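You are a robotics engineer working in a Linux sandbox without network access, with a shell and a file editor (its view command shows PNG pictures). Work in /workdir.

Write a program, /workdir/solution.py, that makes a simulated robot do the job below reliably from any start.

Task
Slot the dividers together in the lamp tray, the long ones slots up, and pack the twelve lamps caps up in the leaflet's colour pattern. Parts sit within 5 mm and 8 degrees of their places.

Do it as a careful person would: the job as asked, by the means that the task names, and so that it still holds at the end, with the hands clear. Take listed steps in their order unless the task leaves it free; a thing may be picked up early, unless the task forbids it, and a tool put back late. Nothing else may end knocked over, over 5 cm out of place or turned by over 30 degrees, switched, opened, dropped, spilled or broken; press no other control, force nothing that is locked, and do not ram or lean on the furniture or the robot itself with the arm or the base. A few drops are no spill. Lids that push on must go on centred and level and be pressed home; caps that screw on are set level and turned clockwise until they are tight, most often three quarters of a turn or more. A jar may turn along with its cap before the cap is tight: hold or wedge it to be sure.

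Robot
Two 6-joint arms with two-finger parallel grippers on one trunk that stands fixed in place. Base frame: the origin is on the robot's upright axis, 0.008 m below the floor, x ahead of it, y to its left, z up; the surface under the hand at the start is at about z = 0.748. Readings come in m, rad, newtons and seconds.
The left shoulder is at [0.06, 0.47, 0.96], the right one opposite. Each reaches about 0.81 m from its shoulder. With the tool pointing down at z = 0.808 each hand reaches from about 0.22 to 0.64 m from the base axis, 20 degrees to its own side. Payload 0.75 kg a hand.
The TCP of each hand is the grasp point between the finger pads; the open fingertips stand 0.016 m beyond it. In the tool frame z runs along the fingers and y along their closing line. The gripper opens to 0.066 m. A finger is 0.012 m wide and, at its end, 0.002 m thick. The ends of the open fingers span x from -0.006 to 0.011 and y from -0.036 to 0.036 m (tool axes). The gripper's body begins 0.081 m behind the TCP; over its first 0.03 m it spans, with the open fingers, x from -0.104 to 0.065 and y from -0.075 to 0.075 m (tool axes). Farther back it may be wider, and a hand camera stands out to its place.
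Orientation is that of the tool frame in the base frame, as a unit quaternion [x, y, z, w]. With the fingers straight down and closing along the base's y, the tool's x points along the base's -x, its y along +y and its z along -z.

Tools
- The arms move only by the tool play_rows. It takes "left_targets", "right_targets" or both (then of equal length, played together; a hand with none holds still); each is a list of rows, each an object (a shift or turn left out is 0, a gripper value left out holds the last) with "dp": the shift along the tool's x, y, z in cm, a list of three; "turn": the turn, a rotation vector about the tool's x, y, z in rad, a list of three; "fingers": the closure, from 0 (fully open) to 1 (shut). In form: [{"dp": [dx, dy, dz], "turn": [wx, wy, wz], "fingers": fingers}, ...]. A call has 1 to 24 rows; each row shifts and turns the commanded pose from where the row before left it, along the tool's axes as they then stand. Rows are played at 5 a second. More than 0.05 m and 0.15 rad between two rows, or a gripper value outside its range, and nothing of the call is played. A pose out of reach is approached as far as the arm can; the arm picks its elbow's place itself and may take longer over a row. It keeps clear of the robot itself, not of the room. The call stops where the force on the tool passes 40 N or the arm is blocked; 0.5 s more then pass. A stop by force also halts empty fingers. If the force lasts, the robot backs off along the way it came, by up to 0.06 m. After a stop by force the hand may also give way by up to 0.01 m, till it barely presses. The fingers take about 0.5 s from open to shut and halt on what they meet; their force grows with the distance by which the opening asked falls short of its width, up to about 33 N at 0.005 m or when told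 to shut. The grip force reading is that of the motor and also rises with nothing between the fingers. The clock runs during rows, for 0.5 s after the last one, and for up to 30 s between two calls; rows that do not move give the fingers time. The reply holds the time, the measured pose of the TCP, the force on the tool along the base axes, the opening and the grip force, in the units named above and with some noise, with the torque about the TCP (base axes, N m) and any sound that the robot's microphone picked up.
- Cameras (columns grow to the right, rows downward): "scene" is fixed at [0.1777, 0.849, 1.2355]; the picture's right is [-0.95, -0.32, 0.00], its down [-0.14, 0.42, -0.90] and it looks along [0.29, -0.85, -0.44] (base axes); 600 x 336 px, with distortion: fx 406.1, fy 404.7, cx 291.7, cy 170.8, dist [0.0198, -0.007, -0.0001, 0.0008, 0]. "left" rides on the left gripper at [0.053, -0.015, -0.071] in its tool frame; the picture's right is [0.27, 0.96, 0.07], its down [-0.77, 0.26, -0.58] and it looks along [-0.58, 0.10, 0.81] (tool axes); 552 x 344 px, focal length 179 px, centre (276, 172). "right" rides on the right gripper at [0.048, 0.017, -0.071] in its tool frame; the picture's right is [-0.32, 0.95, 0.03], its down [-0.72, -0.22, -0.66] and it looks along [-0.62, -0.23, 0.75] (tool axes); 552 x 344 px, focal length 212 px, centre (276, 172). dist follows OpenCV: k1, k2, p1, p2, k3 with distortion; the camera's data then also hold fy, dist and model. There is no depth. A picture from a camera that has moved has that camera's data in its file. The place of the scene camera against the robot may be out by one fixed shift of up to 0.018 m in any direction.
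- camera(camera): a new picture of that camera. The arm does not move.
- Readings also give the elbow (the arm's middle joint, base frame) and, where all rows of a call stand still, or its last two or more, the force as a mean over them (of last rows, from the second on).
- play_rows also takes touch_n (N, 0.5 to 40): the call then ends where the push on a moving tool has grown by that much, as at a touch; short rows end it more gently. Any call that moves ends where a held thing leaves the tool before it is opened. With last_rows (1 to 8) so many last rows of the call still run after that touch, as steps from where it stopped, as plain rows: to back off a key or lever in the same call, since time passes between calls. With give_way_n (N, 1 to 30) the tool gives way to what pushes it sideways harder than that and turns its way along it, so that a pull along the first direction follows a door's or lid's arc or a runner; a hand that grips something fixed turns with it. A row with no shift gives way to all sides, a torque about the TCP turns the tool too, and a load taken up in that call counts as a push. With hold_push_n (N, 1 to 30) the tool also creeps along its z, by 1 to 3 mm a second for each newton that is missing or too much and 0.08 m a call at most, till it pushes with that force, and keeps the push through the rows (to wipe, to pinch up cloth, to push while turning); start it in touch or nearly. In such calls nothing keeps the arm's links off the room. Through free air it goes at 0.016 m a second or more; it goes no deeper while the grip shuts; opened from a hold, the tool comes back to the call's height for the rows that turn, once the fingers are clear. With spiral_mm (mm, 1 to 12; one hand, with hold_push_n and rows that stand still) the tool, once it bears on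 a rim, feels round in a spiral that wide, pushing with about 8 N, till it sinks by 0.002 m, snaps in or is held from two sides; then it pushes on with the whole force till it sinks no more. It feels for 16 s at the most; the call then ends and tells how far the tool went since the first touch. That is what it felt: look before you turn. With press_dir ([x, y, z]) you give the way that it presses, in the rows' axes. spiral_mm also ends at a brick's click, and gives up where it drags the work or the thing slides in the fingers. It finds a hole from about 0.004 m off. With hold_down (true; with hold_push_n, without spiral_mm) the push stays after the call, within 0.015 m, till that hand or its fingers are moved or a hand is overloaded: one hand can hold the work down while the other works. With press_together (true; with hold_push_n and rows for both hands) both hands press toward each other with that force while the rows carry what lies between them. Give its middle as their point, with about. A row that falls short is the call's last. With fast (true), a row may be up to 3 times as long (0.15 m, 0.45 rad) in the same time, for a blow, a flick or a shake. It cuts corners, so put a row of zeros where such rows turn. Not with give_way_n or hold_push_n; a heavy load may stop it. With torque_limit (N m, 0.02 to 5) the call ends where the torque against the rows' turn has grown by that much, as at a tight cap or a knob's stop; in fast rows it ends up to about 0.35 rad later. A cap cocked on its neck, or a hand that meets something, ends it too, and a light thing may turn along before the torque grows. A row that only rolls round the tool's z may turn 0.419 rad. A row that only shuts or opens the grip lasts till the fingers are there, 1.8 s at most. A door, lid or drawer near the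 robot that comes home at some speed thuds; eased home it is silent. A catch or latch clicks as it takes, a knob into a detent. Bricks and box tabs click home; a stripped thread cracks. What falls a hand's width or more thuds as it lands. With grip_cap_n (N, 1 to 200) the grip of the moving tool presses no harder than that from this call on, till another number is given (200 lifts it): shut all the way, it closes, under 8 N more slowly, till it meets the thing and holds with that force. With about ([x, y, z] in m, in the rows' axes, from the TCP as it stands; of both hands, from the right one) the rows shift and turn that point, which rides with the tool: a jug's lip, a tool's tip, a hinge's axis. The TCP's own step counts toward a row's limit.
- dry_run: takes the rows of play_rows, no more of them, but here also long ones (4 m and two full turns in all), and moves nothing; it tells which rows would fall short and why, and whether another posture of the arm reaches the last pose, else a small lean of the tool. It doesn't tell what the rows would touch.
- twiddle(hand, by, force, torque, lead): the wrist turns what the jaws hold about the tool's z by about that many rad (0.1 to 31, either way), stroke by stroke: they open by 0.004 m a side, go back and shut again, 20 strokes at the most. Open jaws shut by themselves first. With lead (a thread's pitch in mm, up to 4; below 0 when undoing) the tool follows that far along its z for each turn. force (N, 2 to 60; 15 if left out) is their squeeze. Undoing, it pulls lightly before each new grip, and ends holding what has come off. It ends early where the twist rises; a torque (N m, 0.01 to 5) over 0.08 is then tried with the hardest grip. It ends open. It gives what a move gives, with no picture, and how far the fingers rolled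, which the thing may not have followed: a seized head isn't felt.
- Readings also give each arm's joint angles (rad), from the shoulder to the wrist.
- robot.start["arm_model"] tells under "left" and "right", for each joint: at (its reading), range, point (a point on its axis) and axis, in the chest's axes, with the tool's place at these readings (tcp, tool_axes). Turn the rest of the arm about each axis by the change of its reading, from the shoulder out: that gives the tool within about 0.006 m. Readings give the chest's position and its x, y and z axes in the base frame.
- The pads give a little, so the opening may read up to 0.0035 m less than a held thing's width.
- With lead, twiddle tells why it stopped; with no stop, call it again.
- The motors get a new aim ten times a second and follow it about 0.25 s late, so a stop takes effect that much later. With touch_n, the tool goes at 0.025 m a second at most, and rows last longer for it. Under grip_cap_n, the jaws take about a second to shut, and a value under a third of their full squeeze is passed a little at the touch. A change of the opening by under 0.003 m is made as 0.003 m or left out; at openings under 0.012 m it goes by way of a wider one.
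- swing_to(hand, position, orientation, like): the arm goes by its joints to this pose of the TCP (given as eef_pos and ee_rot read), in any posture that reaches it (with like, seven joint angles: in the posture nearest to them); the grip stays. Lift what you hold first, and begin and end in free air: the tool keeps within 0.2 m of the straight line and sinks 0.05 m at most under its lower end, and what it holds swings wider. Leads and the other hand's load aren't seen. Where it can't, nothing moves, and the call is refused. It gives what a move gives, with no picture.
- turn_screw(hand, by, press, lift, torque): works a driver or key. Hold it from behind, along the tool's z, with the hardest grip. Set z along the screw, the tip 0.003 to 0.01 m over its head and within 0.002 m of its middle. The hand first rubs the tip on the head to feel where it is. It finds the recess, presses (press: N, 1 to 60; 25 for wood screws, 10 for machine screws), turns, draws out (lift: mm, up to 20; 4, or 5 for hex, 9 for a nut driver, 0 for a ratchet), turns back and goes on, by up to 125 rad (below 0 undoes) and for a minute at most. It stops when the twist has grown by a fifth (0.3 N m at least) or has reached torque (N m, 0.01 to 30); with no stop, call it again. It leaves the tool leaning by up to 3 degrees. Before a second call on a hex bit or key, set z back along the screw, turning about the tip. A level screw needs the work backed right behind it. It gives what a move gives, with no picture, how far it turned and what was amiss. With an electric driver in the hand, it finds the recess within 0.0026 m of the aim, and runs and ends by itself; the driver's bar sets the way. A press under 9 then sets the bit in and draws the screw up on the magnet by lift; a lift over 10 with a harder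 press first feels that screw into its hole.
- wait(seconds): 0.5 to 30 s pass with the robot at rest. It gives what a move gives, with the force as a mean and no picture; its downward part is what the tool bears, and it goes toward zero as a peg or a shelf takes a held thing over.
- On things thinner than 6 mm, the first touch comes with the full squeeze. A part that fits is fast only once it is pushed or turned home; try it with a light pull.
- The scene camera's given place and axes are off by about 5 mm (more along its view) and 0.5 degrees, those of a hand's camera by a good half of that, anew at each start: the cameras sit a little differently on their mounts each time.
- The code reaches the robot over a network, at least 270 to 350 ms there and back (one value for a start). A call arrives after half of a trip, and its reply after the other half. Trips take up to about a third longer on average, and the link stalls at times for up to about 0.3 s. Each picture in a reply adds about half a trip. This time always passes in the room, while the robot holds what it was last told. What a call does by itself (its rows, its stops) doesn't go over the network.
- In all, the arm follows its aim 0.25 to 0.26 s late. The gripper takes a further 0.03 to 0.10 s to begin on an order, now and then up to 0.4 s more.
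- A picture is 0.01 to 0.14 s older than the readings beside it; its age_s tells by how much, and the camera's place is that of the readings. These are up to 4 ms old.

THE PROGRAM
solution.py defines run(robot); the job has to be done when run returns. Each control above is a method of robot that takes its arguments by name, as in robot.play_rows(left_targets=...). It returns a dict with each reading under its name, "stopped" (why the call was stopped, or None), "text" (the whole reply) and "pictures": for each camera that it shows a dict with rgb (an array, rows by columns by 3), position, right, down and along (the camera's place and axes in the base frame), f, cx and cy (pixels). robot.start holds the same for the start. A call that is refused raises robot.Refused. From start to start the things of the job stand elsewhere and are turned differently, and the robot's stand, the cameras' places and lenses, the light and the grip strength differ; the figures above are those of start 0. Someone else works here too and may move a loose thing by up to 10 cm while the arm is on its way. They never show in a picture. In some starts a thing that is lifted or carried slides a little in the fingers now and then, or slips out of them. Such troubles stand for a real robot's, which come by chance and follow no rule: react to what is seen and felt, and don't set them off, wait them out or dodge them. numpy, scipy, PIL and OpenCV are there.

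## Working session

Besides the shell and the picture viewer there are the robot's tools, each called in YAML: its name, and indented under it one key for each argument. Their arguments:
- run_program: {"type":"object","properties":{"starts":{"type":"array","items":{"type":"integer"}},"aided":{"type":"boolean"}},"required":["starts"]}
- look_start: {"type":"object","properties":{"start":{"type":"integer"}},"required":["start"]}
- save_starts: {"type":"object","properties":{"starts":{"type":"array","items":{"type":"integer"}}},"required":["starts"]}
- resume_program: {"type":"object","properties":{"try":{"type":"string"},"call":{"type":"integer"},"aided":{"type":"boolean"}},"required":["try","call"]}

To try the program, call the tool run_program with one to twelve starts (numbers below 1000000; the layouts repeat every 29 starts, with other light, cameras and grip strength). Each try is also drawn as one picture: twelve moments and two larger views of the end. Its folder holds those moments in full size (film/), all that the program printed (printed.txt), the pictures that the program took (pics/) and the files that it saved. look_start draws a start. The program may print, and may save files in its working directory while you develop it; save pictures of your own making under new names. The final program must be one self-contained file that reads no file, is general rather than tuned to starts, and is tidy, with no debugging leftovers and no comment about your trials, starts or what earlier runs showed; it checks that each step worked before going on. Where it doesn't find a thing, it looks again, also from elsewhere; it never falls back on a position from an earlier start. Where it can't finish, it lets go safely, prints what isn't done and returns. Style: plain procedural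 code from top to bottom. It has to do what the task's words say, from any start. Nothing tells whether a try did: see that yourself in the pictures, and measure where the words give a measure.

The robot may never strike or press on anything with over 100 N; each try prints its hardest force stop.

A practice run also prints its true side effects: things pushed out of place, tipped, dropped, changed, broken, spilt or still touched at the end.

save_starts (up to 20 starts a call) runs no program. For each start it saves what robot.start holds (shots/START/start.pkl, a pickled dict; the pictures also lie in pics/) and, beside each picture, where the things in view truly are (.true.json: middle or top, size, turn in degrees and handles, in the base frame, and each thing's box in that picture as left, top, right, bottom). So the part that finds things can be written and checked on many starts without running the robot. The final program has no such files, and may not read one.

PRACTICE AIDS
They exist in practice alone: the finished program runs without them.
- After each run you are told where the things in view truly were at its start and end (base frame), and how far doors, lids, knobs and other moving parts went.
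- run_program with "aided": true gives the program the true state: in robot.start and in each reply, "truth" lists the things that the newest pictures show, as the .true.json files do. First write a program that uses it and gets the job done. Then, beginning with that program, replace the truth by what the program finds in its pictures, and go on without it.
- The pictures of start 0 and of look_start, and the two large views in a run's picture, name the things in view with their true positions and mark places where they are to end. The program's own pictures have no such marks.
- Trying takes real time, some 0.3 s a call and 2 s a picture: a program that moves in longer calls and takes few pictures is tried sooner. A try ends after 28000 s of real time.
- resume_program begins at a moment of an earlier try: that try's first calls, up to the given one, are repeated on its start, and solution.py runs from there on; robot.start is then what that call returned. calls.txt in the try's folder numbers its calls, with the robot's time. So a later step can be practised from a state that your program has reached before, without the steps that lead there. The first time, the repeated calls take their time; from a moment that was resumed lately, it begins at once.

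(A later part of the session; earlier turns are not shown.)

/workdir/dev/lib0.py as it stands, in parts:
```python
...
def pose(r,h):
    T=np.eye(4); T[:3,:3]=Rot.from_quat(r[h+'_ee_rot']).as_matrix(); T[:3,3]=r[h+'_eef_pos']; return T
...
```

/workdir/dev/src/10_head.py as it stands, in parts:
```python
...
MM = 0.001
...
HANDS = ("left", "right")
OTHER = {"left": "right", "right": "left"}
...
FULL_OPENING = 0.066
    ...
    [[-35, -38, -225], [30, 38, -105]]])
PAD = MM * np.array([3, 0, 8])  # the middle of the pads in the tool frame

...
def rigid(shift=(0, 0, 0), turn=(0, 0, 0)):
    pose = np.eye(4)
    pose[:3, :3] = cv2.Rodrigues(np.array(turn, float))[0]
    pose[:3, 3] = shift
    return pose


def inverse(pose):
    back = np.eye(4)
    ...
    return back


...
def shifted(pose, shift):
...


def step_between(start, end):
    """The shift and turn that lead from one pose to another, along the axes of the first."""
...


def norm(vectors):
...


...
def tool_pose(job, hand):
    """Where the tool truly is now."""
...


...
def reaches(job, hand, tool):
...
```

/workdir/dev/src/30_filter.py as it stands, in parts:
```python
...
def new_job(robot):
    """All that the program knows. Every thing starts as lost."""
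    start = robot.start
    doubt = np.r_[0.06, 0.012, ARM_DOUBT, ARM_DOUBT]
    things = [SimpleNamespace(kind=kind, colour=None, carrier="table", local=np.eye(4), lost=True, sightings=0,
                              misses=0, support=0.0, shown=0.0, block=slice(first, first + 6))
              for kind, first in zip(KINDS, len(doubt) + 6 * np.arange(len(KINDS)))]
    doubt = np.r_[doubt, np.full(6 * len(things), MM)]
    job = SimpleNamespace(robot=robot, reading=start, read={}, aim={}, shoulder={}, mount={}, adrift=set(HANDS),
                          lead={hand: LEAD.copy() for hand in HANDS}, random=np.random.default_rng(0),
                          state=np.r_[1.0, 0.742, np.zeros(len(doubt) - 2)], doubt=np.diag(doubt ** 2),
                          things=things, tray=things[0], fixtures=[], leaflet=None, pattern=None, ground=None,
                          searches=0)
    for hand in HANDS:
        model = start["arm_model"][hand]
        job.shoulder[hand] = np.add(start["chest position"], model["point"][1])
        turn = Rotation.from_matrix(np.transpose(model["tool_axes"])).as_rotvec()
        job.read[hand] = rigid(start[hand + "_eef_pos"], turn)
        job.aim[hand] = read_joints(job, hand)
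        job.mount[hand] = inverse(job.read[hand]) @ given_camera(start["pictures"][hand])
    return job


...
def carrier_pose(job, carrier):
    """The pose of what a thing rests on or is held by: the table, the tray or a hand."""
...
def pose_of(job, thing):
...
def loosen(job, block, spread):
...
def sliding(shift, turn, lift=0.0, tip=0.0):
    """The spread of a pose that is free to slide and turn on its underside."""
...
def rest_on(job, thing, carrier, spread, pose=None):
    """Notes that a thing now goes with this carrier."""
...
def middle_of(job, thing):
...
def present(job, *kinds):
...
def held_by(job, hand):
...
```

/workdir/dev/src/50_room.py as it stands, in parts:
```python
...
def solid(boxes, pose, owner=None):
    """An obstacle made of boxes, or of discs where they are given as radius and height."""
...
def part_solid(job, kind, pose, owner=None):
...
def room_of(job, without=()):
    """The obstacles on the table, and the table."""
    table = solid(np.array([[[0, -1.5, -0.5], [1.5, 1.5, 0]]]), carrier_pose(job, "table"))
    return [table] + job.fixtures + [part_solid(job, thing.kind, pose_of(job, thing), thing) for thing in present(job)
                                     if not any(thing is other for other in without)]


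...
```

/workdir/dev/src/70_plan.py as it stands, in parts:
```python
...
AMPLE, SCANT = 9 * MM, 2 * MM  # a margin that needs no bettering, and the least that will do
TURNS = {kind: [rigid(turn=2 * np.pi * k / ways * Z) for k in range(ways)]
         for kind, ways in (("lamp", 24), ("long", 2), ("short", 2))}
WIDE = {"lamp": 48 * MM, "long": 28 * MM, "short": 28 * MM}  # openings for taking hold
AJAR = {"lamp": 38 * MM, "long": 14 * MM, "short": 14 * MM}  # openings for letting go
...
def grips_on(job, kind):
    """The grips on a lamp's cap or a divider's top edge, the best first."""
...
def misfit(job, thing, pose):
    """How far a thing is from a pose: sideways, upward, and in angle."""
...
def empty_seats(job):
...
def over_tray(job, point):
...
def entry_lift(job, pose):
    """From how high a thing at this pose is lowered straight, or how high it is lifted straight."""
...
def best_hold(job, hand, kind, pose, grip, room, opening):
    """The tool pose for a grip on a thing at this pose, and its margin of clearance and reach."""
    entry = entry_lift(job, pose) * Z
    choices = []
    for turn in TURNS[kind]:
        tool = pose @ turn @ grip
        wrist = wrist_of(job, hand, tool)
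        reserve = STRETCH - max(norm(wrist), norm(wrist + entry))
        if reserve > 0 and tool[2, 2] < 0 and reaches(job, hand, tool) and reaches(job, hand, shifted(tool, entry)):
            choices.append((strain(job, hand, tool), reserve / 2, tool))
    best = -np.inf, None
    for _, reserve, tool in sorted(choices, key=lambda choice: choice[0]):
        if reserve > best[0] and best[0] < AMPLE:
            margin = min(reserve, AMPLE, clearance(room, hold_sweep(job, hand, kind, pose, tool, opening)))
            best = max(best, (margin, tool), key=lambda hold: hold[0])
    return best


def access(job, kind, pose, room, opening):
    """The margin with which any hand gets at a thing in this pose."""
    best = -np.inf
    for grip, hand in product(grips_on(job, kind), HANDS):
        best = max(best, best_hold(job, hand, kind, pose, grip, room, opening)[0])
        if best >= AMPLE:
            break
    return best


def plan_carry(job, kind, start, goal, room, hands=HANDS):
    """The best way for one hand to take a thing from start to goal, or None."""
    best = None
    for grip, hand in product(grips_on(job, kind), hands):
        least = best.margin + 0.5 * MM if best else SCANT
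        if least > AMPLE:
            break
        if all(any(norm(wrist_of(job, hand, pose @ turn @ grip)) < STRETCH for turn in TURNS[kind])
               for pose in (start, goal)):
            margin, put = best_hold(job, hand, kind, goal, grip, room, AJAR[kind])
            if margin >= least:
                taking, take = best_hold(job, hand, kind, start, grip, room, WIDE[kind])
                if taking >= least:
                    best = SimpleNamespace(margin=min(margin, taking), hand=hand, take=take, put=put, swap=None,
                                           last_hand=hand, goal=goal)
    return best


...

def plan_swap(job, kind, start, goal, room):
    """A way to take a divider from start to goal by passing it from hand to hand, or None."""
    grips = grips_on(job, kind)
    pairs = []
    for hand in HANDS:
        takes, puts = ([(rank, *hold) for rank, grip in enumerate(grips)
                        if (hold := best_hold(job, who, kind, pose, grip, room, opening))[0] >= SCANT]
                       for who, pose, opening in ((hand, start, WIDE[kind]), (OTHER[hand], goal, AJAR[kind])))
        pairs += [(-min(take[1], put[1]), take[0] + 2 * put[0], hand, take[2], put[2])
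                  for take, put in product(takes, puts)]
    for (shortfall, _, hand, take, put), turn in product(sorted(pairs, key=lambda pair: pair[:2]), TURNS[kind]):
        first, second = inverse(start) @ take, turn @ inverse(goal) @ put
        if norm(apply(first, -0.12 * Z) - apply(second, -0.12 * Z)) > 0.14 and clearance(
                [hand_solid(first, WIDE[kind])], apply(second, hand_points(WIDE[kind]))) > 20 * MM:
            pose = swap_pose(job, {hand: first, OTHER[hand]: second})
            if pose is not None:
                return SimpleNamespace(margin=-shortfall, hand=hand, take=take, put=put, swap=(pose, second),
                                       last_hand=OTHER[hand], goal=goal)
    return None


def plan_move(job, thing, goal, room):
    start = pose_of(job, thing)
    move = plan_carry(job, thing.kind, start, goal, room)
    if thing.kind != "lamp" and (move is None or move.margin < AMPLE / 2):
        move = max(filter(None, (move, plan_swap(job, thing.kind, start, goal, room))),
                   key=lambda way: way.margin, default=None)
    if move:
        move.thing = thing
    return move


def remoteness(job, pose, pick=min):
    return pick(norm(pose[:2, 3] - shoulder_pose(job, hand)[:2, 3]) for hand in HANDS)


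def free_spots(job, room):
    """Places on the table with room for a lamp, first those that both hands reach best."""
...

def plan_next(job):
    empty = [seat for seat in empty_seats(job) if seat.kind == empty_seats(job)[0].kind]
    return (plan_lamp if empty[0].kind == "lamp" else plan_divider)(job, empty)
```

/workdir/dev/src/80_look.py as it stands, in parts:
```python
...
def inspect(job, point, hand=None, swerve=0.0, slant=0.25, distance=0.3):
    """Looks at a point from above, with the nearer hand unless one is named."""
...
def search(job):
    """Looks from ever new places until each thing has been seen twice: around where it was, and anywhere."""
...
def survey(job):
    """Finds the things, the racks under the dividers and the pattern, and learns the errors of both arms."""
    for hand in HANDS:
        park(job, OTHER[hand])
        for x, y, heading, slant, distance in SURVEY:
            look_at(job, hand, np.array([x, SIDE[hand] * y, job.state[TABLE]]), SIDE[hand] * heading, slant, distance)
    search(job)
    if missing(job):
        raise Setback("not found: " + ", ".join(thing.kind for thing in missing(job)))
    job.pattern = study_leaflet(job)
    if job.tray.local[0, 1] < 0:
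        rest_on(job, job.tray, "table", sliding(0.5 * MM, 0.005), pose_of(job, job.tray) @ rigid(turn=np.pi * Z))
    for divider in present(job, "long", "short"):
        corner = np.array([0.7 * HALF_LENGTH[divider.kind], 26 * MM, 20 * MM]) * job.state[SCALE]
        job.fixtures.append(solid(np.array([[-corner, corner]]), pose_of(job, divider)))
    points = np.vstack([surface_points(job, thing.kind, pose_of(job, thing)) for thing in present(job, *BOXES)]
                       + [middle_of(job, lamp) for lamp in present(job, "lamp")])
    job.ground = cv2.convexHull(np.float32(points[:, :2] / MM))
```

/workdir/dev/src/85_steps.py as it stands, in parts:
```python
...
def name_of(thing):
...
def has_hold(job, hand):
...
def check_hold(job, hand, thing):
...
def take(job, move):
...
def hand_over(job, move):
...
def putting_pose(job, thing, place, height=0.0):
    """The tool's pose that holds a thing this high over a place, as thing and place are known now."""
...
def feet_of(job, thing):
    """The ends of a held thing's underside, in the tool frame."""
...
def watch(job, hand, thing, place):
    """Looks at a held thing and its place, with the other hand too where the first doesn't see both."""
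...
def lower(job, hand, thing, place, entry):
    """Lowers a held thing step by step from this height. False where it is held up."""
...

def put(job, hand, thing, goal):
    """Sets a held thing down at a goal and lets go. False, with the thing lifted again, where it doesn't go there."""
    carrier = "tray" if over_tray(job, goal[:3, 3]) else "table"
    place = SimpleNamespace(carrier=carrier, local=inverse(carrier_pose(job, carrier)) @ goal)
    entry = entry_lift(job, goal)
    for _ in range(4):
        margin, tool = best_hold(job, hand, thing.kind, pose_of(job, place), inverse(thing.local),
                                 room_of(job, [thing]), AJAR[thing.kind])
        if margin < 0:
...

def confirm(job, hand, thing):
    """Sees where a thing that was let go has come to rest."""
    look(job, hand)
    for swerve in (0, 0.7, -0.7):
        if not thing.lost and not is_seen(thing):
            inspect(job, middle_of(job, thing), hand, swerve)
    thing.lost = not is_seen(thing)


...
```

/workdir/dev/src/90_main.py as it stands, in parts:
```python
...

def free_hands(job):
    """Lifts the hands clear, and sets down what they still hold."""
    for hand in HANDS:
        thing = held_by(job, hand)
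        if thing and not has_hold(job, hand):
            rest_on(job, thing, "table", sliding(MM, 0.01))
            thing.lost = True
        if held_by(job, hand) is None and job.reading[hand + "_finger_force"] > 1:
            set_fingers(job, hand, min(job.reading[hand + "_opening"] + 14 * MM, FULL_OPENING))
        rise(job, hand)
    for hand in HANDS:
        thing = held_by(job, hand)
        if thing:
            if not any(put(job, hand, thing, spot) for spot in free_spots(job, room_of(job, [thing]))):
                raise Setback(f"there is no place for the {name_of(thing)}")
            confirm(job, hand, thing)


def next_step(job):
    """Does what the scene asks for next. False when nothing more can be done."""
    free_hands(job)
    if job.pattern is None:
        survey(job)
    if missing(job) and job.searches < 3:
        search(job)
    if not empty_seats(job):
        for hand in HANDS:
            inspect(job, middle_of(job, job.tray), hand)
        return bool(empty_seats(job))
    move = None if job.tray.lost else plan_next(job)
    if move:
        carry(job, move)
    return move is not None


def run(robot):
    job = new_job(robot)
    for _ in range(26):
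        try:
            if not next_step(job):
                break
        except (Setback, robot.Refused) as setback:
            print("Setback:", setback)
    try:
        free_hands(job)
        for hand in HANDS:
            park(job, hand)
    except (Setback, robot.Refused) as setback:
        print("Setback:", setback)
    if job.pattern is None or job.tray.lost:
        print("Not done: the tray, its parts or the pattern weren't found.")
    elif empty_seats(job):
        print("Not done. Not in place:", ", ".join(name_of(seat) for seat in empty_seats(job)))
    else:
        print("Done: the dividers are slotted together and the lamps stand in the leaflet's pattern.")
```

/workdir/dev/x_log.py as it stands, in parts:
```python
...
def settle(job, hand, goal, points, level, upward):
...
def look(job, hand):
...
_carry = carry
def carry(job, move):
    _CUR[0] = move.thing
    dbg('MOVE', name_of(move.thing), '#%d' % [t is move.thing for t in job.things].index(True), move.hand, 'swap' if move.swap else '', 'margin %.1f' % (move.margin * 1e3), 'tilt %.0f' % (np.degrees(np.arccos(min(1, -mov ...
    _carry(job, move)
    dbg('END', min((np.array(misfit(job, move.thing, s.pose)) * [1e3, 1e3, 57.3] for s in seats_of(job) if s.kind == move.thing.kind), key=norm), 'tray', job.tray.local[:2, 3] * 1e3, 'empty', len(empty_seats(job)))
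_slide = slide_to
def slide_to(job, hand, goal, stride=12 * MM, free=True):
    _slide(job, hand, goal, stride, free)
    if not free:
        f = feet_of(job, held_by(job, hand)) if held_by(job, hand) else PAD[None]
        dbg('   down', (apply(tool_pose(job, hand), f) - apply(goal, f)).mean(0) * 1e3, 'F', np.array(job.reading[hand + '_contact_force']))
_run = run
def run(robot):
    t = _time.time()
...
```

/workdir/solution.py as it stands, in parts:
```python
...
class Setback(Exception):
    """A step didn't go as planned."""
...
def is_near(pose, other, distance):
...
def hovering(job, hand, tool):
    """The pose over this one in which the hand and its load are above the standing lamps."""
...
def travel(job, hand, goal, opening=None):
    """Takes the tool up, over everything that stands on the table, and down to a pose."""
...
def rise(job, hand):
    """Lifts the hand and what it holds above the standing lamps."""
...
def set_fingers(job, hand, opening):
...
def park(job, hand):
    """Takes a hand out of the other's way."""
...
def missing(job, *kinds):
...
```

```bash
cd /workdir/dev; python3 - <<'E'
def sub(f,*pairs):
    s=open('src/'+f).read()
    for a,b in pairs:
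        assert a in s,(f,a); s=s.replace(a,b)
    open('src/'+f,'w').write(s)
def cut(f,a,b,new):
    s=open('src/'+f).read(); i=s.index(a); j=s.index(b,i) if b else len(s); open('src/'+f,'w').write(s[:i]+new+s[j:])
open('ed.py','w').write('''def sub(f,*pairs):
    s=open('src/'+f).read()
    for a,b in pairs:
        assert a in s,(f,a); s=s.replace(a,b)
    open('src/'+f,'w').write(s)
def cut(f,a,b,new):
    s=open('src/'+f).read(); i=s.index(a); j=s.index(b,i) if b else len(s); open('src/'+f,'w').write(s[:i]+new+s[j:])
''')
sub('10_head.py',('''PAD = MM''','''TRUNK = np.array([[[-0.2, -0.7, 0], [0.176, 0.7, 0.85]]] + [  # where the robot lets no hand go
    [[-0.2, y - 0.11, 0], [x, y + 0.11, z]] for y in (-0.47, 0.47) for x, z in ((0.2, 0.85), (0.16, 0.95))])
PAD = MM'''))
sub('50_room.py',('''    """The obstacles on the table, and the table."""
    table = solid(np.array([[[0, -1.5, -0.5], [1.5, 1.5, 0]]]), carrier_pose(job, "table"))
    return [table] + job.fixtures + [part_solid(job, thing.kind, pose_of(job, thing), thing) for thing in present(job)
                                     if not any(thing is other for other in without)]
''','''    """The obstacles, the table first."""
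    table = solid(np.array([[[0, -1.5, -0.5], [1.5, 1.5, 0]]]), carrier_pose(job, "table"))
    return [table, solid(TRUNK, rigid())] + job.fixtures + [
        part_solid(job, thing.kind, pose_of(job, thing), thing) for thing in present(job)
        if not any(thing is other for other in without)]
'''))
sub('30_filter.py',("searches=0)","racks=[], target=None, failed=[], searches=0)"))
sub('70_plan.py',('''        if reserve > 0 and tool[2, 2] < 0 and reaches(job, hand, tool) and reaches(job, hand, shifted(tool, entry)):
''','''        if (reserve > 0 and tool[2, 2] < 0 and reaches(job, hand, tool) and reaches(job, hand, shifted(tool, entry))
                and sum(who == hand and is_near(tool, failure, 25 * MM) for who, failure in job.failed) < 2):
'''),
('''def plan_carry(job, kind, start, goal, room, hands=HANDS):''','''def new_move(margin, hand, take, put, goal, swap=None):
    return SimpleNamespace(margin=margin, hand=hand, take=take, put=put, goal=goal, swap=swap, thing=None,
                           last_hand=OTHER[hand] if swap else hand)


def plan_carry(job, kind, start, goal, room):'''),
("product(grips_on(job, kind), hands)","product(grips_on(job, kind), HANDS)"),
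('''SimpleNamespace(margin=min(margin, taking), hand=hand, take=take, put=put, swap=None,
                                           last_hand=hand, goal=goal)''','new_move(min(margin, taking), hand, take, put, goal)'),
('''SimpleNamespace(margin=-shortfall, hand=hand, take=take, put=put, swap=(pose, second),
                                       last_hand=OTHER[hand], goal=goal)''','new_move(-shortfall, hand, take, put, goal, (pose, second))'))
cut('70_plan.py','def plan_swap','        pairs +=','''def all_holds(job, hand, kind, pose, room, opening):
    """The rank, margin and tool pose of each grip with which a hand gets at a thing in this pose."""
    holds = [best_hold(job, hand, kind, pose, grip, room, opening) for grip in grips_on(job, kind)]
    return [(rank, margin, tool) for rank, (margin, tool) in enumerate(holds) if margin >= SCANT]


def plan_swap(job, thing, goal, room):
    """A way to take a divider to a goal by passing it from hand to hand, or None."""
    kind, start, held = thing.kind, pose_of(job, thing), thing.carrier in HANDS
    pairs = []
    for hand in [thing.carrier] if held else HANDS:
        takes = [(0, AMPLE, tool_pose(job, hand))] if held else all_holds(job, hand, kind, start, room, WIDE[kind])
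        puts = all_holds(job, OTHER[hand], kind, goal, room, AJAR[kind]) if takes else []
''')
cut('70_plan.py','def plan_move','def remoteness','''def plan_move(job, thing, goal, room):
    """The best way to take a thing to a goal from where it is, be that in a hand, or None."""
    if thing.carrier in HANDS:
        margin, put = best_hold(job, thing.carrier, thing.kind, goal, inverse(thing.local), room, AJAR[thing.kind])
        move = new_move(margin, thing.carrier, None, put, goal) if margin > 0 else None
    else:
        move = plan_carry(job, thing.kind, pose_of(job, thing), goal, room)
    if thing.kind != "lamp" and (move is None or move.margin < AMPLE / 2 and move.take is not None):
        move = max(filter(None, (move, plan_swap(job, thing, goal, room))), key=lambda way: way.margin, default=None)
    if move:
        move.thing = thing
    return move


''')
cut('70_plan.py','def plan_next',None,'''def plan_held(job, thing):
    """A way to set a held thing down where it was meant to go, or else aside."""
    room = room_of(job, [thing])
    if thing.kind == "lamp":
        goals = free_spots(job, room)
    else:
        goals = [seat.pose for seat in empty_seats(job) + job.racks if seat.kind == thing.kind]
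    others = [pose_of(job, other)[:3, 3] for other in present(job, thing.kind) if other is not thing]
    return next(filter(None, (plan_move(job, thing, goal, room) for goal in [pose_of(job, job.target)] + goals
                              if all(norm(goal[:3, 3] - other) > 0.025 for other in others))), None)


def plan_next(job):
    held = held_by(job, "left") or held_by(job, "right")
    if held:
        return plan_held(job, held)
    empty = empty_seats(job)
    empty = [seat for seat in empty if seat.kind == empty[0].kind]
    return (plan_lamp if empty[0].kind == "lamp" else plan_divider)(job, empty)
''')
sub('80_look.py',('''        job.fixtures.append(solid(''','''        job.racks.append(SimpleNamespace(kind=divider.kind, pose=pose_of(job, divider)))
        job.fixtures.append(solid('''))
cut('85_steps.py','def put(','def confirm','''def put(job, move):
    hand, thing, entry = move.last_hand, move.thing, entry_lift(job, move.goal)
    turn = min(TURNS[thing.kind], key=lambda turn: norm(step_between(move.goal @ turn, move.put @ thing.local)))
    place = SimpleNamespace(carrier=job.target.carrier, local=job.target.local @ turn)

    def check_plan():
        if not is_near(putting_pose(job, thing, place), move.put, 4 * MM + move.margin):
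            raise Setback(f"the {name_of(thing)} has slid in the fingers, or its place has moved")

    check_plan()
    park(job, OTHER[hand])
    travel(job, hand, hovering(job, hand, putting_pose(job, thing, place)))
    watch(job, hand, thing, place)
    check_plan()
    slide_to(job, hand, putting_pose(job, thing, place, entry + 5 * MM))
    watch(job, hand, thing, place)
    check_plan()
    job.failed.append((hand, move.put))
    settle(job, hand, putting_pose(job, thing, place, entry), feet_of(job, thing), 1.2 * MM, 5 * MM)
    down = lower(job, hand, thing, place, entry)
    check_hold(job, hand, thing)
    loosen(job, job.tray.block, sliding(1.5 * MM, 0.01))
    look(job, hand)
    if not down or (np.abs(misfit(job, thing, pose_of(job, place))) > (6 * MM, 6 * MM, 0.12)).any():
        raise Setback(f"the {name_of(thing)} didn't go into its place")
    set_fingers(job, hand, AJAR[thing.kind])
    job.failed.pop()
    rest_on(job, thing, place.carrier, sliding(1.5 * MM, 0.02, 1.5 * MM, 0.02), pose_of(job, place))
    look(job, hand)
    rise(job, hand)


''')
cut('85_steps.py','def carry(',None,'''def carry(job, move):
    """Makes a move. A hold is listed as failed until it has worked."""
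    carrier = "tray" if over_tray(job, move.goal[:3, 3]) else "table"
    job.target = SimpleNamespace(carrier=carrier, local=inverse(carrier_pose(job, carrier)) @ move.goal)
    if move.thing.carrier != move.hand:
        job.failed.append((move.hand, move.take))
        take(job, move)
        job.failed.pop()
    if move.swap:
        hand_over(job, move)
    put(job, move)
    confirm(job, move.last_hand, move.thing)
''')
cut('90_main.py','def free_hands','def run','''def clear_hands(job):
    """Lifts the hands above the things, and notes what has dropped out of them."""
    for hand in HANDS:
        thing = held_by(job, hand)
        if thing and not has_hold(job, hand):
            rest_on(job, thing, "table", sliding(MM, 0.01))
            thing.lost = True
        if held_by(job, hand) is None and job.reading[hand + "_finger_force"] > 3:
            set_fingers(job, hand, min(job.reading[hand + "_opening"] + 14 * MM, FULL_OPENING))
        rise(job, hand)


def next_step(job):
    """Does what the scene asks for next. False when nothing more can be done."""
    clear_hands(job)
    if job.pattern is None:
        survey(job)
    if missing(job) and job.searches < 3:
        search(job)
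    if job.tray.lost:
        return job.searches < 3
    if not empty_seats(job):
        for hand in HANDS:
            inspect(job, middle_of(job, job.tray), hand)
        return bool(empty_seats(job))
    move = plan_next(job)
    if move is None and job.failed:
        job.failed.clear()
        move = plan_next(job)
    if move:
        carry(job, move)
    return move is not None


''')
sub('90_main.py',("free_hands(job)","clear_hands(job)"),("range(26)","range(36)"))
s=open('x_log.py').read()
s=s.replace("move.take[:3, 3] * 1e3, move.put","'held' if move.take is None else move.take[:3, 3] * 1e3, move.put")
open('x_log.py','w').write(s)
E
sed -i 's/job.searches < 3/job.searches < 1/' src/90_main.py
python3 build.py x_log.py; python3 -c "import ast;ast.parse(open('/workdir/solution.py').read())"
```

```text
(no output)
```

run_program:
  starts: [31,58,59,61,62,63,64,65]
  aided: true

```text
start 31: the program ran to its end; ended at 848 s after 496 calls; force stops 0; side effects: none; picture: runs/016_start31/film.png
truly, at the start (base frame, m): lamp tray middle [0.462, 0.041, 0.764], turned 169.0 degrees; long divider middle [0.311, 0.307, 0.772], turned -106.0 degrees; long divider middle [0.35, 0.296, 0.772], turned -106.0 degrees; short divider middle [0.285, -0.243, 0.772], turned 134.0 degrees; short divider middle [0.314, -0.215, 0.772], turned 134.0 degrees; short divider middle [0.343, -0.187, 0.772], turned 134.0 degrees; red lamp middle [0.256, -0.387, 0.79], turned -177.0 degrees; blue lamp middle [0.41, 0.459, 0.79], turned 98.0 degrees; yellow lamp middle [0.499, 0.242, 0.79], turned 25.0 degrees; red lamp middle [0.58, 0.233, 0.79], turned 77.0 degrees; blue lamp middle [0.387, -0.064, 0.79], turned 162.0 degrees; yellow lamp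 middle [0.56, 0.326, 0.79], turned 20.0 degrees; red lamp middle [0.294, -0.079, 0.79], turned -153.0 degrees; blue lamp middle [0.312, 0.143, 0.79], turned 141.0 degrees; yellow lamp middle [0.462, -0.476, 0.79], turned -66.0 degrees; red lamp middle [0.599, -0.357, 0.79], turned 159.0 degrees
truly, at the end (base frame, m): lamp tray middle [0.463, 0.042, 0.764], turned 169.0 degrees; long divider middle [0.458, 0.018, 0.771], turned -11.0 degrees; long divider middle [0.468, 0.066, 0.771], turned -11.0 degrees; short divider middle [0.512, 0.033, 0.771], turned 79.0 degrees; short divider middle [0.463, 0.042, 0.771], turned -101.0 degrees; short divider middle [0.414, 0.051, 0.771], turned 79.0 degrees; red lamp middle [0.446, 0.096, 0.794], turned 97.0 degrees; blue lamp middle [0.498, 0.085, 0.794], turned 53.0 degrees; yellow lamp middle [0.44, 0.046, 0.794], turned 5.0 degrees; red lamp middle [0.526, -0.019, 0.794], turned 156.0 degrees; blue lamp middle [0.536, 0.028, 0.794], turned -164.0 degrees; yellow lamp middle [0.545, 0.079, 0.794], turned -5.0 degrees; red lamp middle [0.38, 0.008, 0.794], turned -178.0 degrees; blue lamp middle [0.43, -0.003, 0.794], turned 141.0 degrees; yellow lamp middle [0.398, 0.105, 0.794], turned -156.0 degrees; red lamp middle [0.489, 0.038, 0.794], turned -167.0 degrees
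[325] Setback: the left arm stopped: stopped in row 5 (left hand): the held thing left the tool; the commanded pose is now the measured one
[496] Not done. Not in place: blue lamp

start 58: the program ran to its end; ended at 1055 s after 612 calls; force stops 0; side effects: none; picture: runs/016_start58/film.png
truly, at the start (base frame, m): lamp tray middle [0.475, 0.081, 0.772], turned -92.0 degrees; long divider middle [0.314, 0.318, 0.78], turned -82.0 degrees; long divider middle [0.354, 0.324, 0.78], turned -82.0 degrees; short divider middle [0.325, -0.256, 0.78], turned 92.0 degrees; short divider middle [0.365, -0.254, 0.78], turned 92.0 degrees; short divider middle [0.405, -0.253, 0.78], turned 92.0 degrees; red lamp middle [0.422, 0.329, 0.798], turned -31.0 degrees; yellow lamp middle [0.523, 0.323, 0.798], turned -179.0 degrees; blue lamp middle [0.637, 0.072, 0.798], turned 124.0 degrees; red lamp middle [0.53, -0.406, 0.798], turned 63.0 degrees; yellow lamp middle [0.352, 0.035, 0.798], turned -160.0 degrees; blue lamp middle [0.61, 0.004, 0.798], turned 115.0 degrees; red lamp middle [0.594, 0.286, 0.798], turned 84.0 degrees; yellow lamp middle [0.553, -0.243, 0.798], turned 14.0 degrees; blue lamp middle [0.421, -0.136, 0.798], turned 76.0 degrees; red lamp middle [0.599, -0.067, 0.798], turned 136.0 degrees
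truly, at the end (base frame, m): lamp tray middle [0.478, 0.083, 0.772], turned -92.0 degrees; long divider middle [0.503, 0.082, 0.779], turned -92.0 degrees; long divider middle [0.453, 0.084, 0.779], turned -92.0 degrees; short divider middle [0.476, 0.033, 0.779], turned 178.0 degrees; short divider middle [0.478, 0.083, 0.779], turned -2.0 degrees; short divider middle [0.479, 0.132, 0.779], turned 178.0 degrees; red lamp middle [0.431, 0.159, 0.802], turned 28.0 degrees; yellow lamp middle [0.479, 0.159, 0.802], turned 149.0 degrees; blue lamp middle [0.531, 0.155, 0.802], turned 77.0 degrees; red lamp middle [0.475, 0.056, 0.802], turned -120.0 degrees; yellow lamp middle [0.474, 0.008, 0.802], turned -147.0 degrees; blue lamp middle [0.525, 0.008, 0.802], turned 88.0 degrees; red lamp middle [0.528, 0.107, 0.802], turned 67.0 degrees; yellow lamp middle [0.527, 0.058, 0.802], turned 147.0 degrees; blue lamp middle [0.428, 0.061, 0.802], turned 106.0 degrees; red lamp middle [0.424, 0.011, 0.802], turned 163.0 degrees
[216] Setback: the blue lamp has slid in the fingers, or its place has moved
[451] Setback: the left arm stopped: stopped in row 7 (left hand): the held thing left the tool; the commanded pose is now the measured one
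[475] Setback: the right arm stopped: stopped in row 6 (right hand): the held thing left the tool; the commanded pose is now the measured one
[502] Setback: the blue lamp has slid in the fingers, or its place has moved
[612] Done: the dividers are slotted together and the lamps stand in the leaflet's pattern.

start 59: the program ran to its end; ended at 941 s after 568 calls; force stops 0; side effects: none; picture: runs/016_start59/film.png
truly, at the start (base frame, m): lamp tray middle [0.505, 0.016, 0.762], turned -58.0 degrees; long divider middle [0.311, 0.344, 0.771], turned -76.0 degrees; long divider middle [0.354, 0.355, 0.771], turned -76.0 degrees; short divider middle [0.323, -0.304, 0.771], turned 97.0 degrees; short divider middle [0.368, -0.299, 0.771], turned 97.0 degrees; short divider middle [0.413, -0.294, 0.771], turned 97.0 degrees; red lamp middle [0.493, -0.243, 0.792], turned -64.0 degrees; yellow lamp middle [0.694, 0.268, 0.792], turned -176.0 degrees; blue lamp middle [0.317, -0.058, 0.792], turned 68.0 degrees; red lamp middle [0.749, 0.369, 0.792], turned -160.0 degrees; yellow lamp middle [0.576, 0.227, 0.792], turned 69.0 degrees; blue lamp middle [0.542, -0.322, 0.792], turned 165.0 degrees; red lamp middle [0.562, 0.52, 0.792], turned 149.0 degrees; yellow lamp middle [0.506, -0.177, 0.792], turned -86.0 degrees; blue lamp middle [0.444, 0.385, 0.792], turned 12.0 degrees; red lamp middle [0.315, 0.141, 0.792], turned 111.0 degrees
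truly, at the end (base frame, m): lamp tray middle [0.502, 0.018, 0.762], turned -58.0 degrees; long divider middle [0.526, 0.032, 0.77], turned 122.0 degrees; long divider middle [0.479, 0.002, 0.77], turned -58.0 degrees; short divider middle [0.473, 0.064, 0.77], turned -148.0 degrees; short divider middle [0.532, -0.03, 0.77], turned -148.0 degrees; short divider middle [0.503, 0.017, 0.77], turned -148.0 degrees; red lamp middle [0.5, -0.082, 0.796], turned -59.0 degrees; yellow lamp middle [0.565, 0.023, 0.796], turned 158.0 degrees; blue lamp middle [0.487, 0.04, 0.796], turned 101.0 degrees; red lamp middle [0.519, -0.007, 0.796], turned 173.0 degrees; yellow lamp middle [0.44, 0.009, 0.796], turned 41.0 degrees; blue lamp middle [0.595, -0.023, 0.796], turned 93.0 degrees; red lamp middle [0.534, 0.069, 0.796], turned 109.0 degrees; yellow lamp middle [0.588, -0.138, 0.758], turned -66.0 degrees; blue lamp middle [0.505, 0.118, 0.796], turned 155.0 degrees; red lamp middle [0.41, 0.058, 0.796], turned 115.0 degrees
[116] Setback: the short divider has slid in the fingers, or its place has moved
[124] Setback: the short divider didn't go into its place
[133] Setback: the short divider didn't go into its place
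[140] Setback: the short divider has slid in the fingers, or its place has moved
[367] Setback: the left arm stopped: stopped in row 10 (left hand): the held thing left the tool; the commanded pose is now the measured one
[568] Not done. Not in place: yellow lamp

start 61: the program ran to its end; ended at 1290 s after 650 calls; force stops 0; side effects: party long1 is still touched; picture: runs/016_start61/film.png
truly, at the start (base frame, m): lamp tray middle [0.509, -0.053, 0.763], turned 176.0 degrees; long divider middle [0.294, 0.311, 0.771], turned -66.0 degrees; long divider middle [0.333, 0.328, 0.771], turned -66.0 degrees; short divider middle [0.363, -0.315, 0.771], turned 93.0 degrees; short divider middle [0.406, -0.313, 0.771], turned 93.0 degrees; short divider middle [0.448, -0.311, 0.771], turned 93.0 degrees; yellow lamp middle [0.43, 0.174, 0.79], turned -39.0 degrees; blue lamp middle [0.536, -0.185, 0.79], turned 105.0 degrees; red lamp middle [0.598, 0.137, 0.79], turned -111.0 degrees; yellow lamp middle [0.502, -0.476, 0.79], turned -73.0 degrees; blue lamp middle [0.507, -0.34, 0.79], turned 98.0 degrees; red lamp middle [0.502, 0.517, 0.79], turned 167.0 degrees; yellow lamp middle [0.43, 0.411, 0.79], turned -142.0 degrees; blue lamp middle [0.468, 0.226, 0.79], turned 178.0 degrees; red lamp middle [0.567, 0.226, 0.79], turned -59.0 degrees; yellow lamp middle [0.329, -0.08, 0.79], turned -120.0 degrees
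truly, at the end (base frame, m): lamp tray middle [0.513, -0.055, 0.762], turned 176.0 degrees; long divider middle [0.383, -0.037, 0.766], turned -101.0 degrees; long divider middle [0.362, 0.451, 0.936], turned 151.0 degrees; short divider middle [0.32, 0.444, 0.972], turned 67.0 degrees; short divider middle [0.351, 0.427, 0.932], turned -112.0 degrees; short divider middle [0.382, 0.41, 0.893], turned 68.0 degrees; yellow lamp middle [0.59, -0.114, 0.794], turned -13.0 degrees; blue lamp middle [0.594, -0.061, 0.794], turned 84.0 degrees; red lamp middle [0.598, -0.005, 0.794], turned -158.0 degrees; yellow lamp middle [0.543, -0.055, 0.794], turned -64.0 degrees; blue lamp middle [0.507, -0.34, 0.79], turned 98.0 degrees; red lamp middle [0.317, 0.002, 0.79], turned 139.0 degrees; yellow lamp middle [0.43, 0.411, 0.79], turned -142.0 degrees; blue lamp middle [0.468, 0.226, 0.79], turned 178.0 degrees; red lamp middle [0.49, -0.052, 0.794], turned -77.0 degrees; yellow lamp middle [0.491, 0.0, 0.794], turned -109.0 degrees
[485] Setback: the left hand doesn't get to its place
[517] Setback: the long divider has slid in the fingers, or its place has moved
[602] Setback: the long divider didn't go into its place
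[615] Setback: the long divider didn't go into its place
[622] Setback: the long divider isn't where it was
[647] Setback: the long divider or its place can't be seen
[650] Not done: the tray, its parts or the pattern weren't found.

start 62: the program ran to its end; ended at 973 s after 573 calls; force stops 0; side effects: none; picture: runs/016_start62/film.png
truly, at the start (base frame, m): lamp tray middle [0.476, -0.023, 0.755], turned -85.0 degrees; long divider middle [0.33, 0.275, 0.762], turned -109.0 degrees; long divider middle [0.368, 0.262, 0.762], turned -109.0 degrees; short divider middle [0.36, -0.392, 0.762], turned 136.0 degrees; short divider middle [0.388, -0.363, 0.762], turned 136.0 degrees; short divider middle [0.415, -0.335, 0.762], turned 136.0 degrees; red lamp middle [0.29, -0.171, 0.781], turned 98.0 degrees; yellow lamp middle [0.454, 0.405, 0.781], turned -83.0 degrees; blue lamp middle [0.331, -0.485, 0.781], turned 58.0 degrees; red lamp middle [0.576, -0.352, 0.781], turned 100.0 degrees; yellow lamp middle [0.613, -0.013, 0.781], turned 136.0 degrees; blue lamp middle [0.357, 0.052, 0.781], turned -135.0 degrees; red lamp middle [0.429, -0.205, 0.781], turned -35.0 degrees; yellow lamp middle [0.578, -0.184, 0.781], turned -21.0 degrees; blue lamp middle [0.704, 0.125, 0.781], turned 144.0 degrees; red lamp middle [0.662, 0.365, 0.781], turned 109.0 degrees
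truly, at the end (base frame, m): lamp tray middle [0.477, -0.026, 0.755], turned -85.0 degrees; long divider middle [0.501, -0.023, 0.761], turned 95.0 degrees; long divider middle [0.452, -0.028, 0.761], turned 95.0 degrees; short divider middle [0.472, 0.023, 0.761], turned 6.0 degrees; short divider middle [0.477, -0.026, 0.761], turned 5.0 degrees; short divider middle [0.481, -0.075, 0.761], turned 6.0 degrees; red lamp middle [0.433, -0.105, 0.784], turned 105.0 degrees; yellow lamp middle [0.483, -0.099, 0.784], turned 125.0 degrees; blue lamp middle [0.431, -0.053, 0.784], turned -71.0 degrees; red lamp middle [0.478, -0.052, 0.784], turned 136.0 degrees; yellow lamp middle [0.53, -0.046, 0.784], turned 158.0 degrees; blue lamp middle [0.532, -0.095, 0.784], turned -144.0 degrees; red lamp middle [0.419, 0.044, 0.784], turned -38.0 degrees; yellow lamp middle [0.472, 0.049, 0.784], turned -105.0 degrees; blue lamp middle [0.475, -0.002, 0.784], turned 180.0 degrees; red lamp middle [0.524, 0.003, 0.784], turned 85.0 degrees
[345] Setback: the yellow lamp isn't where it was
[573] Done: the dividers are slotted together and the lamps stand in the leaflet's pattern.

start 63: the program ran to its end; ended at 1072 s after 577 calls; force stops 0; side effects: none; picture: runs/016_start63/film.png
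truly, at the start (base frame, m): lamp tray middle [0.522, 0.062, 0.761], turned -83.0 degrees; long divider middle [0.321, 0.409, 0.768], turned -84.0 degrees; long divider middle [0.361, 0.413, 0.768], turned -84.0 degrees; short divider middle [0.338, -0.114, 0.768], turned 66.0 degrees; short divider middle [0.374, -0.131, 0.768], turned 66.0 degrees; short divider middle [0.41, -0.147, 0.768], turned 66.0 degrees; blue lamp middle [0.602, 0.506, 0.787], turned 16.0 degrees; yellow lamp middle [0.675, 0.079, 0.787], turned 138.0 degrees; red lamp middle [0.59, 0.316, 0.787], turned -3.0 degrees; blue lamp middle [0.547, -0.108, 0.787], turned -7.0 degrees; yellow lamp middle [0.427, 0.401, 0.787], turned 56.0 degrees; red lamp middle [0.517, -0.194, 0.787], turned -87.0 degrees; blue lamp middle [0.326, -0.348, 0.787], turned -93.0 degrees; yellow lamp middle [0.51, -0.309, 0.787], turned 140.0 degrees; red lamp middle [0.575, -0.294, 0.787], turned -45.0 degrees; blue lamp middle [0.407, 0.287, 0.787], turned -122.0 degrees
truly, at the end (base frame, m): lamp tray middle [0.525, 0.059, 0.761], turned -83.0 degrees; long divider middle [0.549, 0.062, 0.767], turned 97.0 degrees; long divider middle [0.501, 0.055, 0.767], turned -83.0 degrees; short divider middle [0.531, 0.01, 0.767], turned -172.0 degrees; short divider middle [0.525, 0.059, 0.767], turned -173.0 degrees; short divider middle [0.519, 0.107, 0.768], turned -173.0 degrees; blue lamp middle [0.571, 0.09, 0.791], turned -21.0 degrees; yellow lamp middle [0.578, 0.04, 0.791], turned 101.0 degrees; red lamp middle [0.583, -0.006, 0.791], turned 35.0 degrees; blue lamp middle [0.53, 0.032, 0.791], turned 19.0 degrees; yellow lamp middle [0.516, 0.132, 0.791], turned 34.0 degrees; red lamp middle [0.522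, 0.083, 0.791], turned 176.0 degrees; blue lamp middle [0.469, 0.127, 0.791], turned 3.0 degrees; yellow lamp middle [0.474, 0.076, 0.791], turned -138.0 degrees; red lamp middle [0.48, 0.028, 0.791], turned 8.0 degrees; blue lamp middle [0.486, -0.021, 0.791], turned -9.0 degrees
[69] Setback: the long divider didn't go into its place
[73] Setback: the long divider has slid in the fingers, or its place has moved
[118] Setback: the long divider didn't go into its place
[577] Done: the dividers are slotted together and the lamps stand in the leaflet's pattern.

start 64: the program ran to its end; ended at 771 s after 320 calls; force stops 0; side effects: party tray on the floor; party long1 on the floor; party long0 is still touched; party short0 is still touched; picture: runs/016_start64/film.png
truly, at the start (base frame, m): lamp tray middle [0.455, 0.106, 0.761], turned 95.0 degrees; long divider middle [0.292, 0.383, 0.77], turned -77.0 degrees; long divider middle [0.336, 0.392, 0.77], turned -77.0 degrees; short divider middle [0.34, -0.22, 0.77], turned 99.0 degrees; short divider middle [0.384, -0.213, 0.77], turned 99.0 degrees; short divider middle [0.428, -0.206, 0.77], turned 99.0 degrees; red lamp middle [0.479, -0.408, 0.791], turned 109.0 degrees; blue lamp middle [0.657, 0.059, 0.791], turned -119.0 degrees; yellow lamp middle [0.44, 0.265, 0.791], turned -82.0 degrees; red lamp middle [0.674, 0.443, 0.791], turned 126.0 degrees; blue lamp middle [0.414, -0.41, 0.791], turned 120.0 degrees; yellow lamp middle [0.644, -0.049, 0.791], turned 121.0 degrees; red lamp middle [0.314, 0.044, 0.791], turned -94.0 degrees; blue lamp middle [0.636, -0.231, 0.791], turned 37.0 degrees; yellow lamp middle [0.463, 0.354, 0.791], turned 39.0 degrees; red lamp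 middle [0.656, -0.334, 0.791], turned -100.0 degrees
truly, at the end (base frame, m): lamp tray middle [0.314, 0.148, 0.021], turned 112.0 degrees; long divider middle [0.255, -0.496, 0.935], turned -153.0 degrees; short divider middle [0.197, -0.495, 0.904], turned 124.0 degrees; short divider middle [0.383, -0.213, 0.77], turned 99.0 degrees; short divider middle [0.428, -0.206, 0.77], turned 99.0 degrees; red lamp middle [0.479, -0.408, 0.791], turned 109.0 degrees; blue lamp middle [0.657, 0.059, 0.791], turned -119.0 degrees; yellow lamp middle [0.44, 0.265, 0.791], turned -82.0 degrees; red lamp middle [0.674, 0.443, 0.791], turned 126.0 degrees; blue lamp middle [0.414, -0.41, 0.791], turned 120.0 degrees; yellow lamp middle [0.644, -0.049, 0.791], turned 121.0 degrees; red lamp middle [0.411, 0.079, 0.757], turned -39.0 degrees; blue lamp middle [0.636, -0.231, 0.791], turned 37.0 degrees; yellow lamp middle [0.463, 0.354, 0.791], turned 39.0 degrees; red lamp middle [0.656, -0.334, 0.791], turned -100.0 degrees; blue lamp middle [0.474, -0.066, 0.791], turned 15.0 degrees
[141] Setback: the long divider didn't go into its place
[230] Setback: the long divider didn't go into its place
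[245] Setback: the long divider has slid in the fingers, or its place has moved
[259] Setback: the long divider didn't go into its place
[282] Setback: the long divider didn't go into its place
[295] Setback: the long divider didn't go into its place
[317] Setback: the long divider or its place can't be seen
[320] Not done: the tray, its parts or the pattern weren't found.

start 65: the program ran to its end; ended at 899 s after 537 calls; force stops 2, the hardest at 40 N; side effects: none; picture: runs/016_start65/film.png
truly, at the start (base frame, m): lamp tray middle [0.439, -0.031, 0.77], turned -97.0 degrees; long divider middle [0.339, 0.233, 0.778], turned -97.0 degrees; long divider middle [0.379, 0.228, 0.778], turned -97.0 degrees; short divider middle [0.394, -0.367, 0.778], turned 108.0 degrees; short divider middle [0.432, -0.355, 0.778], turned 108.0 degrees; short divider middle [0.47, -0.342, 0.778], turned 108.0 degrees; red lamp middle [0.547, 0.146, 0.797], turned -101.0 degrees; blue lamp middle [0.557, -0.523, 0.797], turned 88.0 degrees; yellow lamp middle [0.329, 0.063, 0.797], turned 117.0 degrees; red lamp middle [0.692, 0.212, 0.797], turned -25.0 degrees; blue lamp middle [0.436, -0.213, 0.797], turned 170.0 degrees; yellow lamp middle [0.561, -0.173, 0.797], turned -145.0 degrees; red lamp middle [0.547, -0.069, 0.797], turned -4.0 degrees; blue lamp middle [0.633, 0.169, 0.797], turned 20.0 degrees; yellow lamp middle [0.294, -0.41, 0.797], turned 120.0 degrees; red lamp middle [0.544, -0.363, 0.797], turned -39.0 degrees
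truly, at the end (base frame, m): lamp tray middle [0.44, -0.031, 0.77], turned -97.0 degrees; long divider middle [0.464, -0.034, 0.777], turned 83.0 degrees; long divider middle [0.415, -0.027, 0.777], turned -97.0 degrees; short divider middle [0.445, 0.019, 0.777], turned 173.0 degrees; short divider middle [0.439, -0.03, 0.777], turned 172.0 degrees; short divider middle [0.434, -0.08, 0.777], turned 172.0 degrees; red lamp middle [0.398, 0.048, 0.8], turned -107.0 degrees; blue lamp middle [0.448, 0.044, 0.8], turned 156.0 degrees; yellow lamp middle [0.443, -0.006, 0.8], turned 126.0 degrees; red lamp middle [0.492, -0.012, 0.8], turned -46.0 degrees; blue lamp middle [0.393, 0.001, 0.8], turned -179.0 degrees; yellow lamp middle [0.499, 0.038, 0.8], turned -91.0 degrees; red lamp middle [0.436, -0.055, 0.8], turned 5.0 degrees; blue lamp middle [0.487, -0.061, 0.8], turned -17.0 degrees; yellow lamp middle [0.479, -0.111, 0.8], turned 143.0 degrees; red lamp middle [0.381, -0.099, 0.8], turned -105.0 degrees
[459] Setback: the left arm stopped: stopped in row 2 (left hand): the force on the tool passed its limit at 40 N (the readings are from after the stop); the commanded pose is now the measured one
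[467] Setback: the left arm stopped: stopped in row 2 (left hand): the force on the tool passed its limit at 40 N (the readings are from after the stop); the commanded pose is now the measured one
[537] Done: the dividers are slotted together and the lamps stand in the leaflet's pattern.
```

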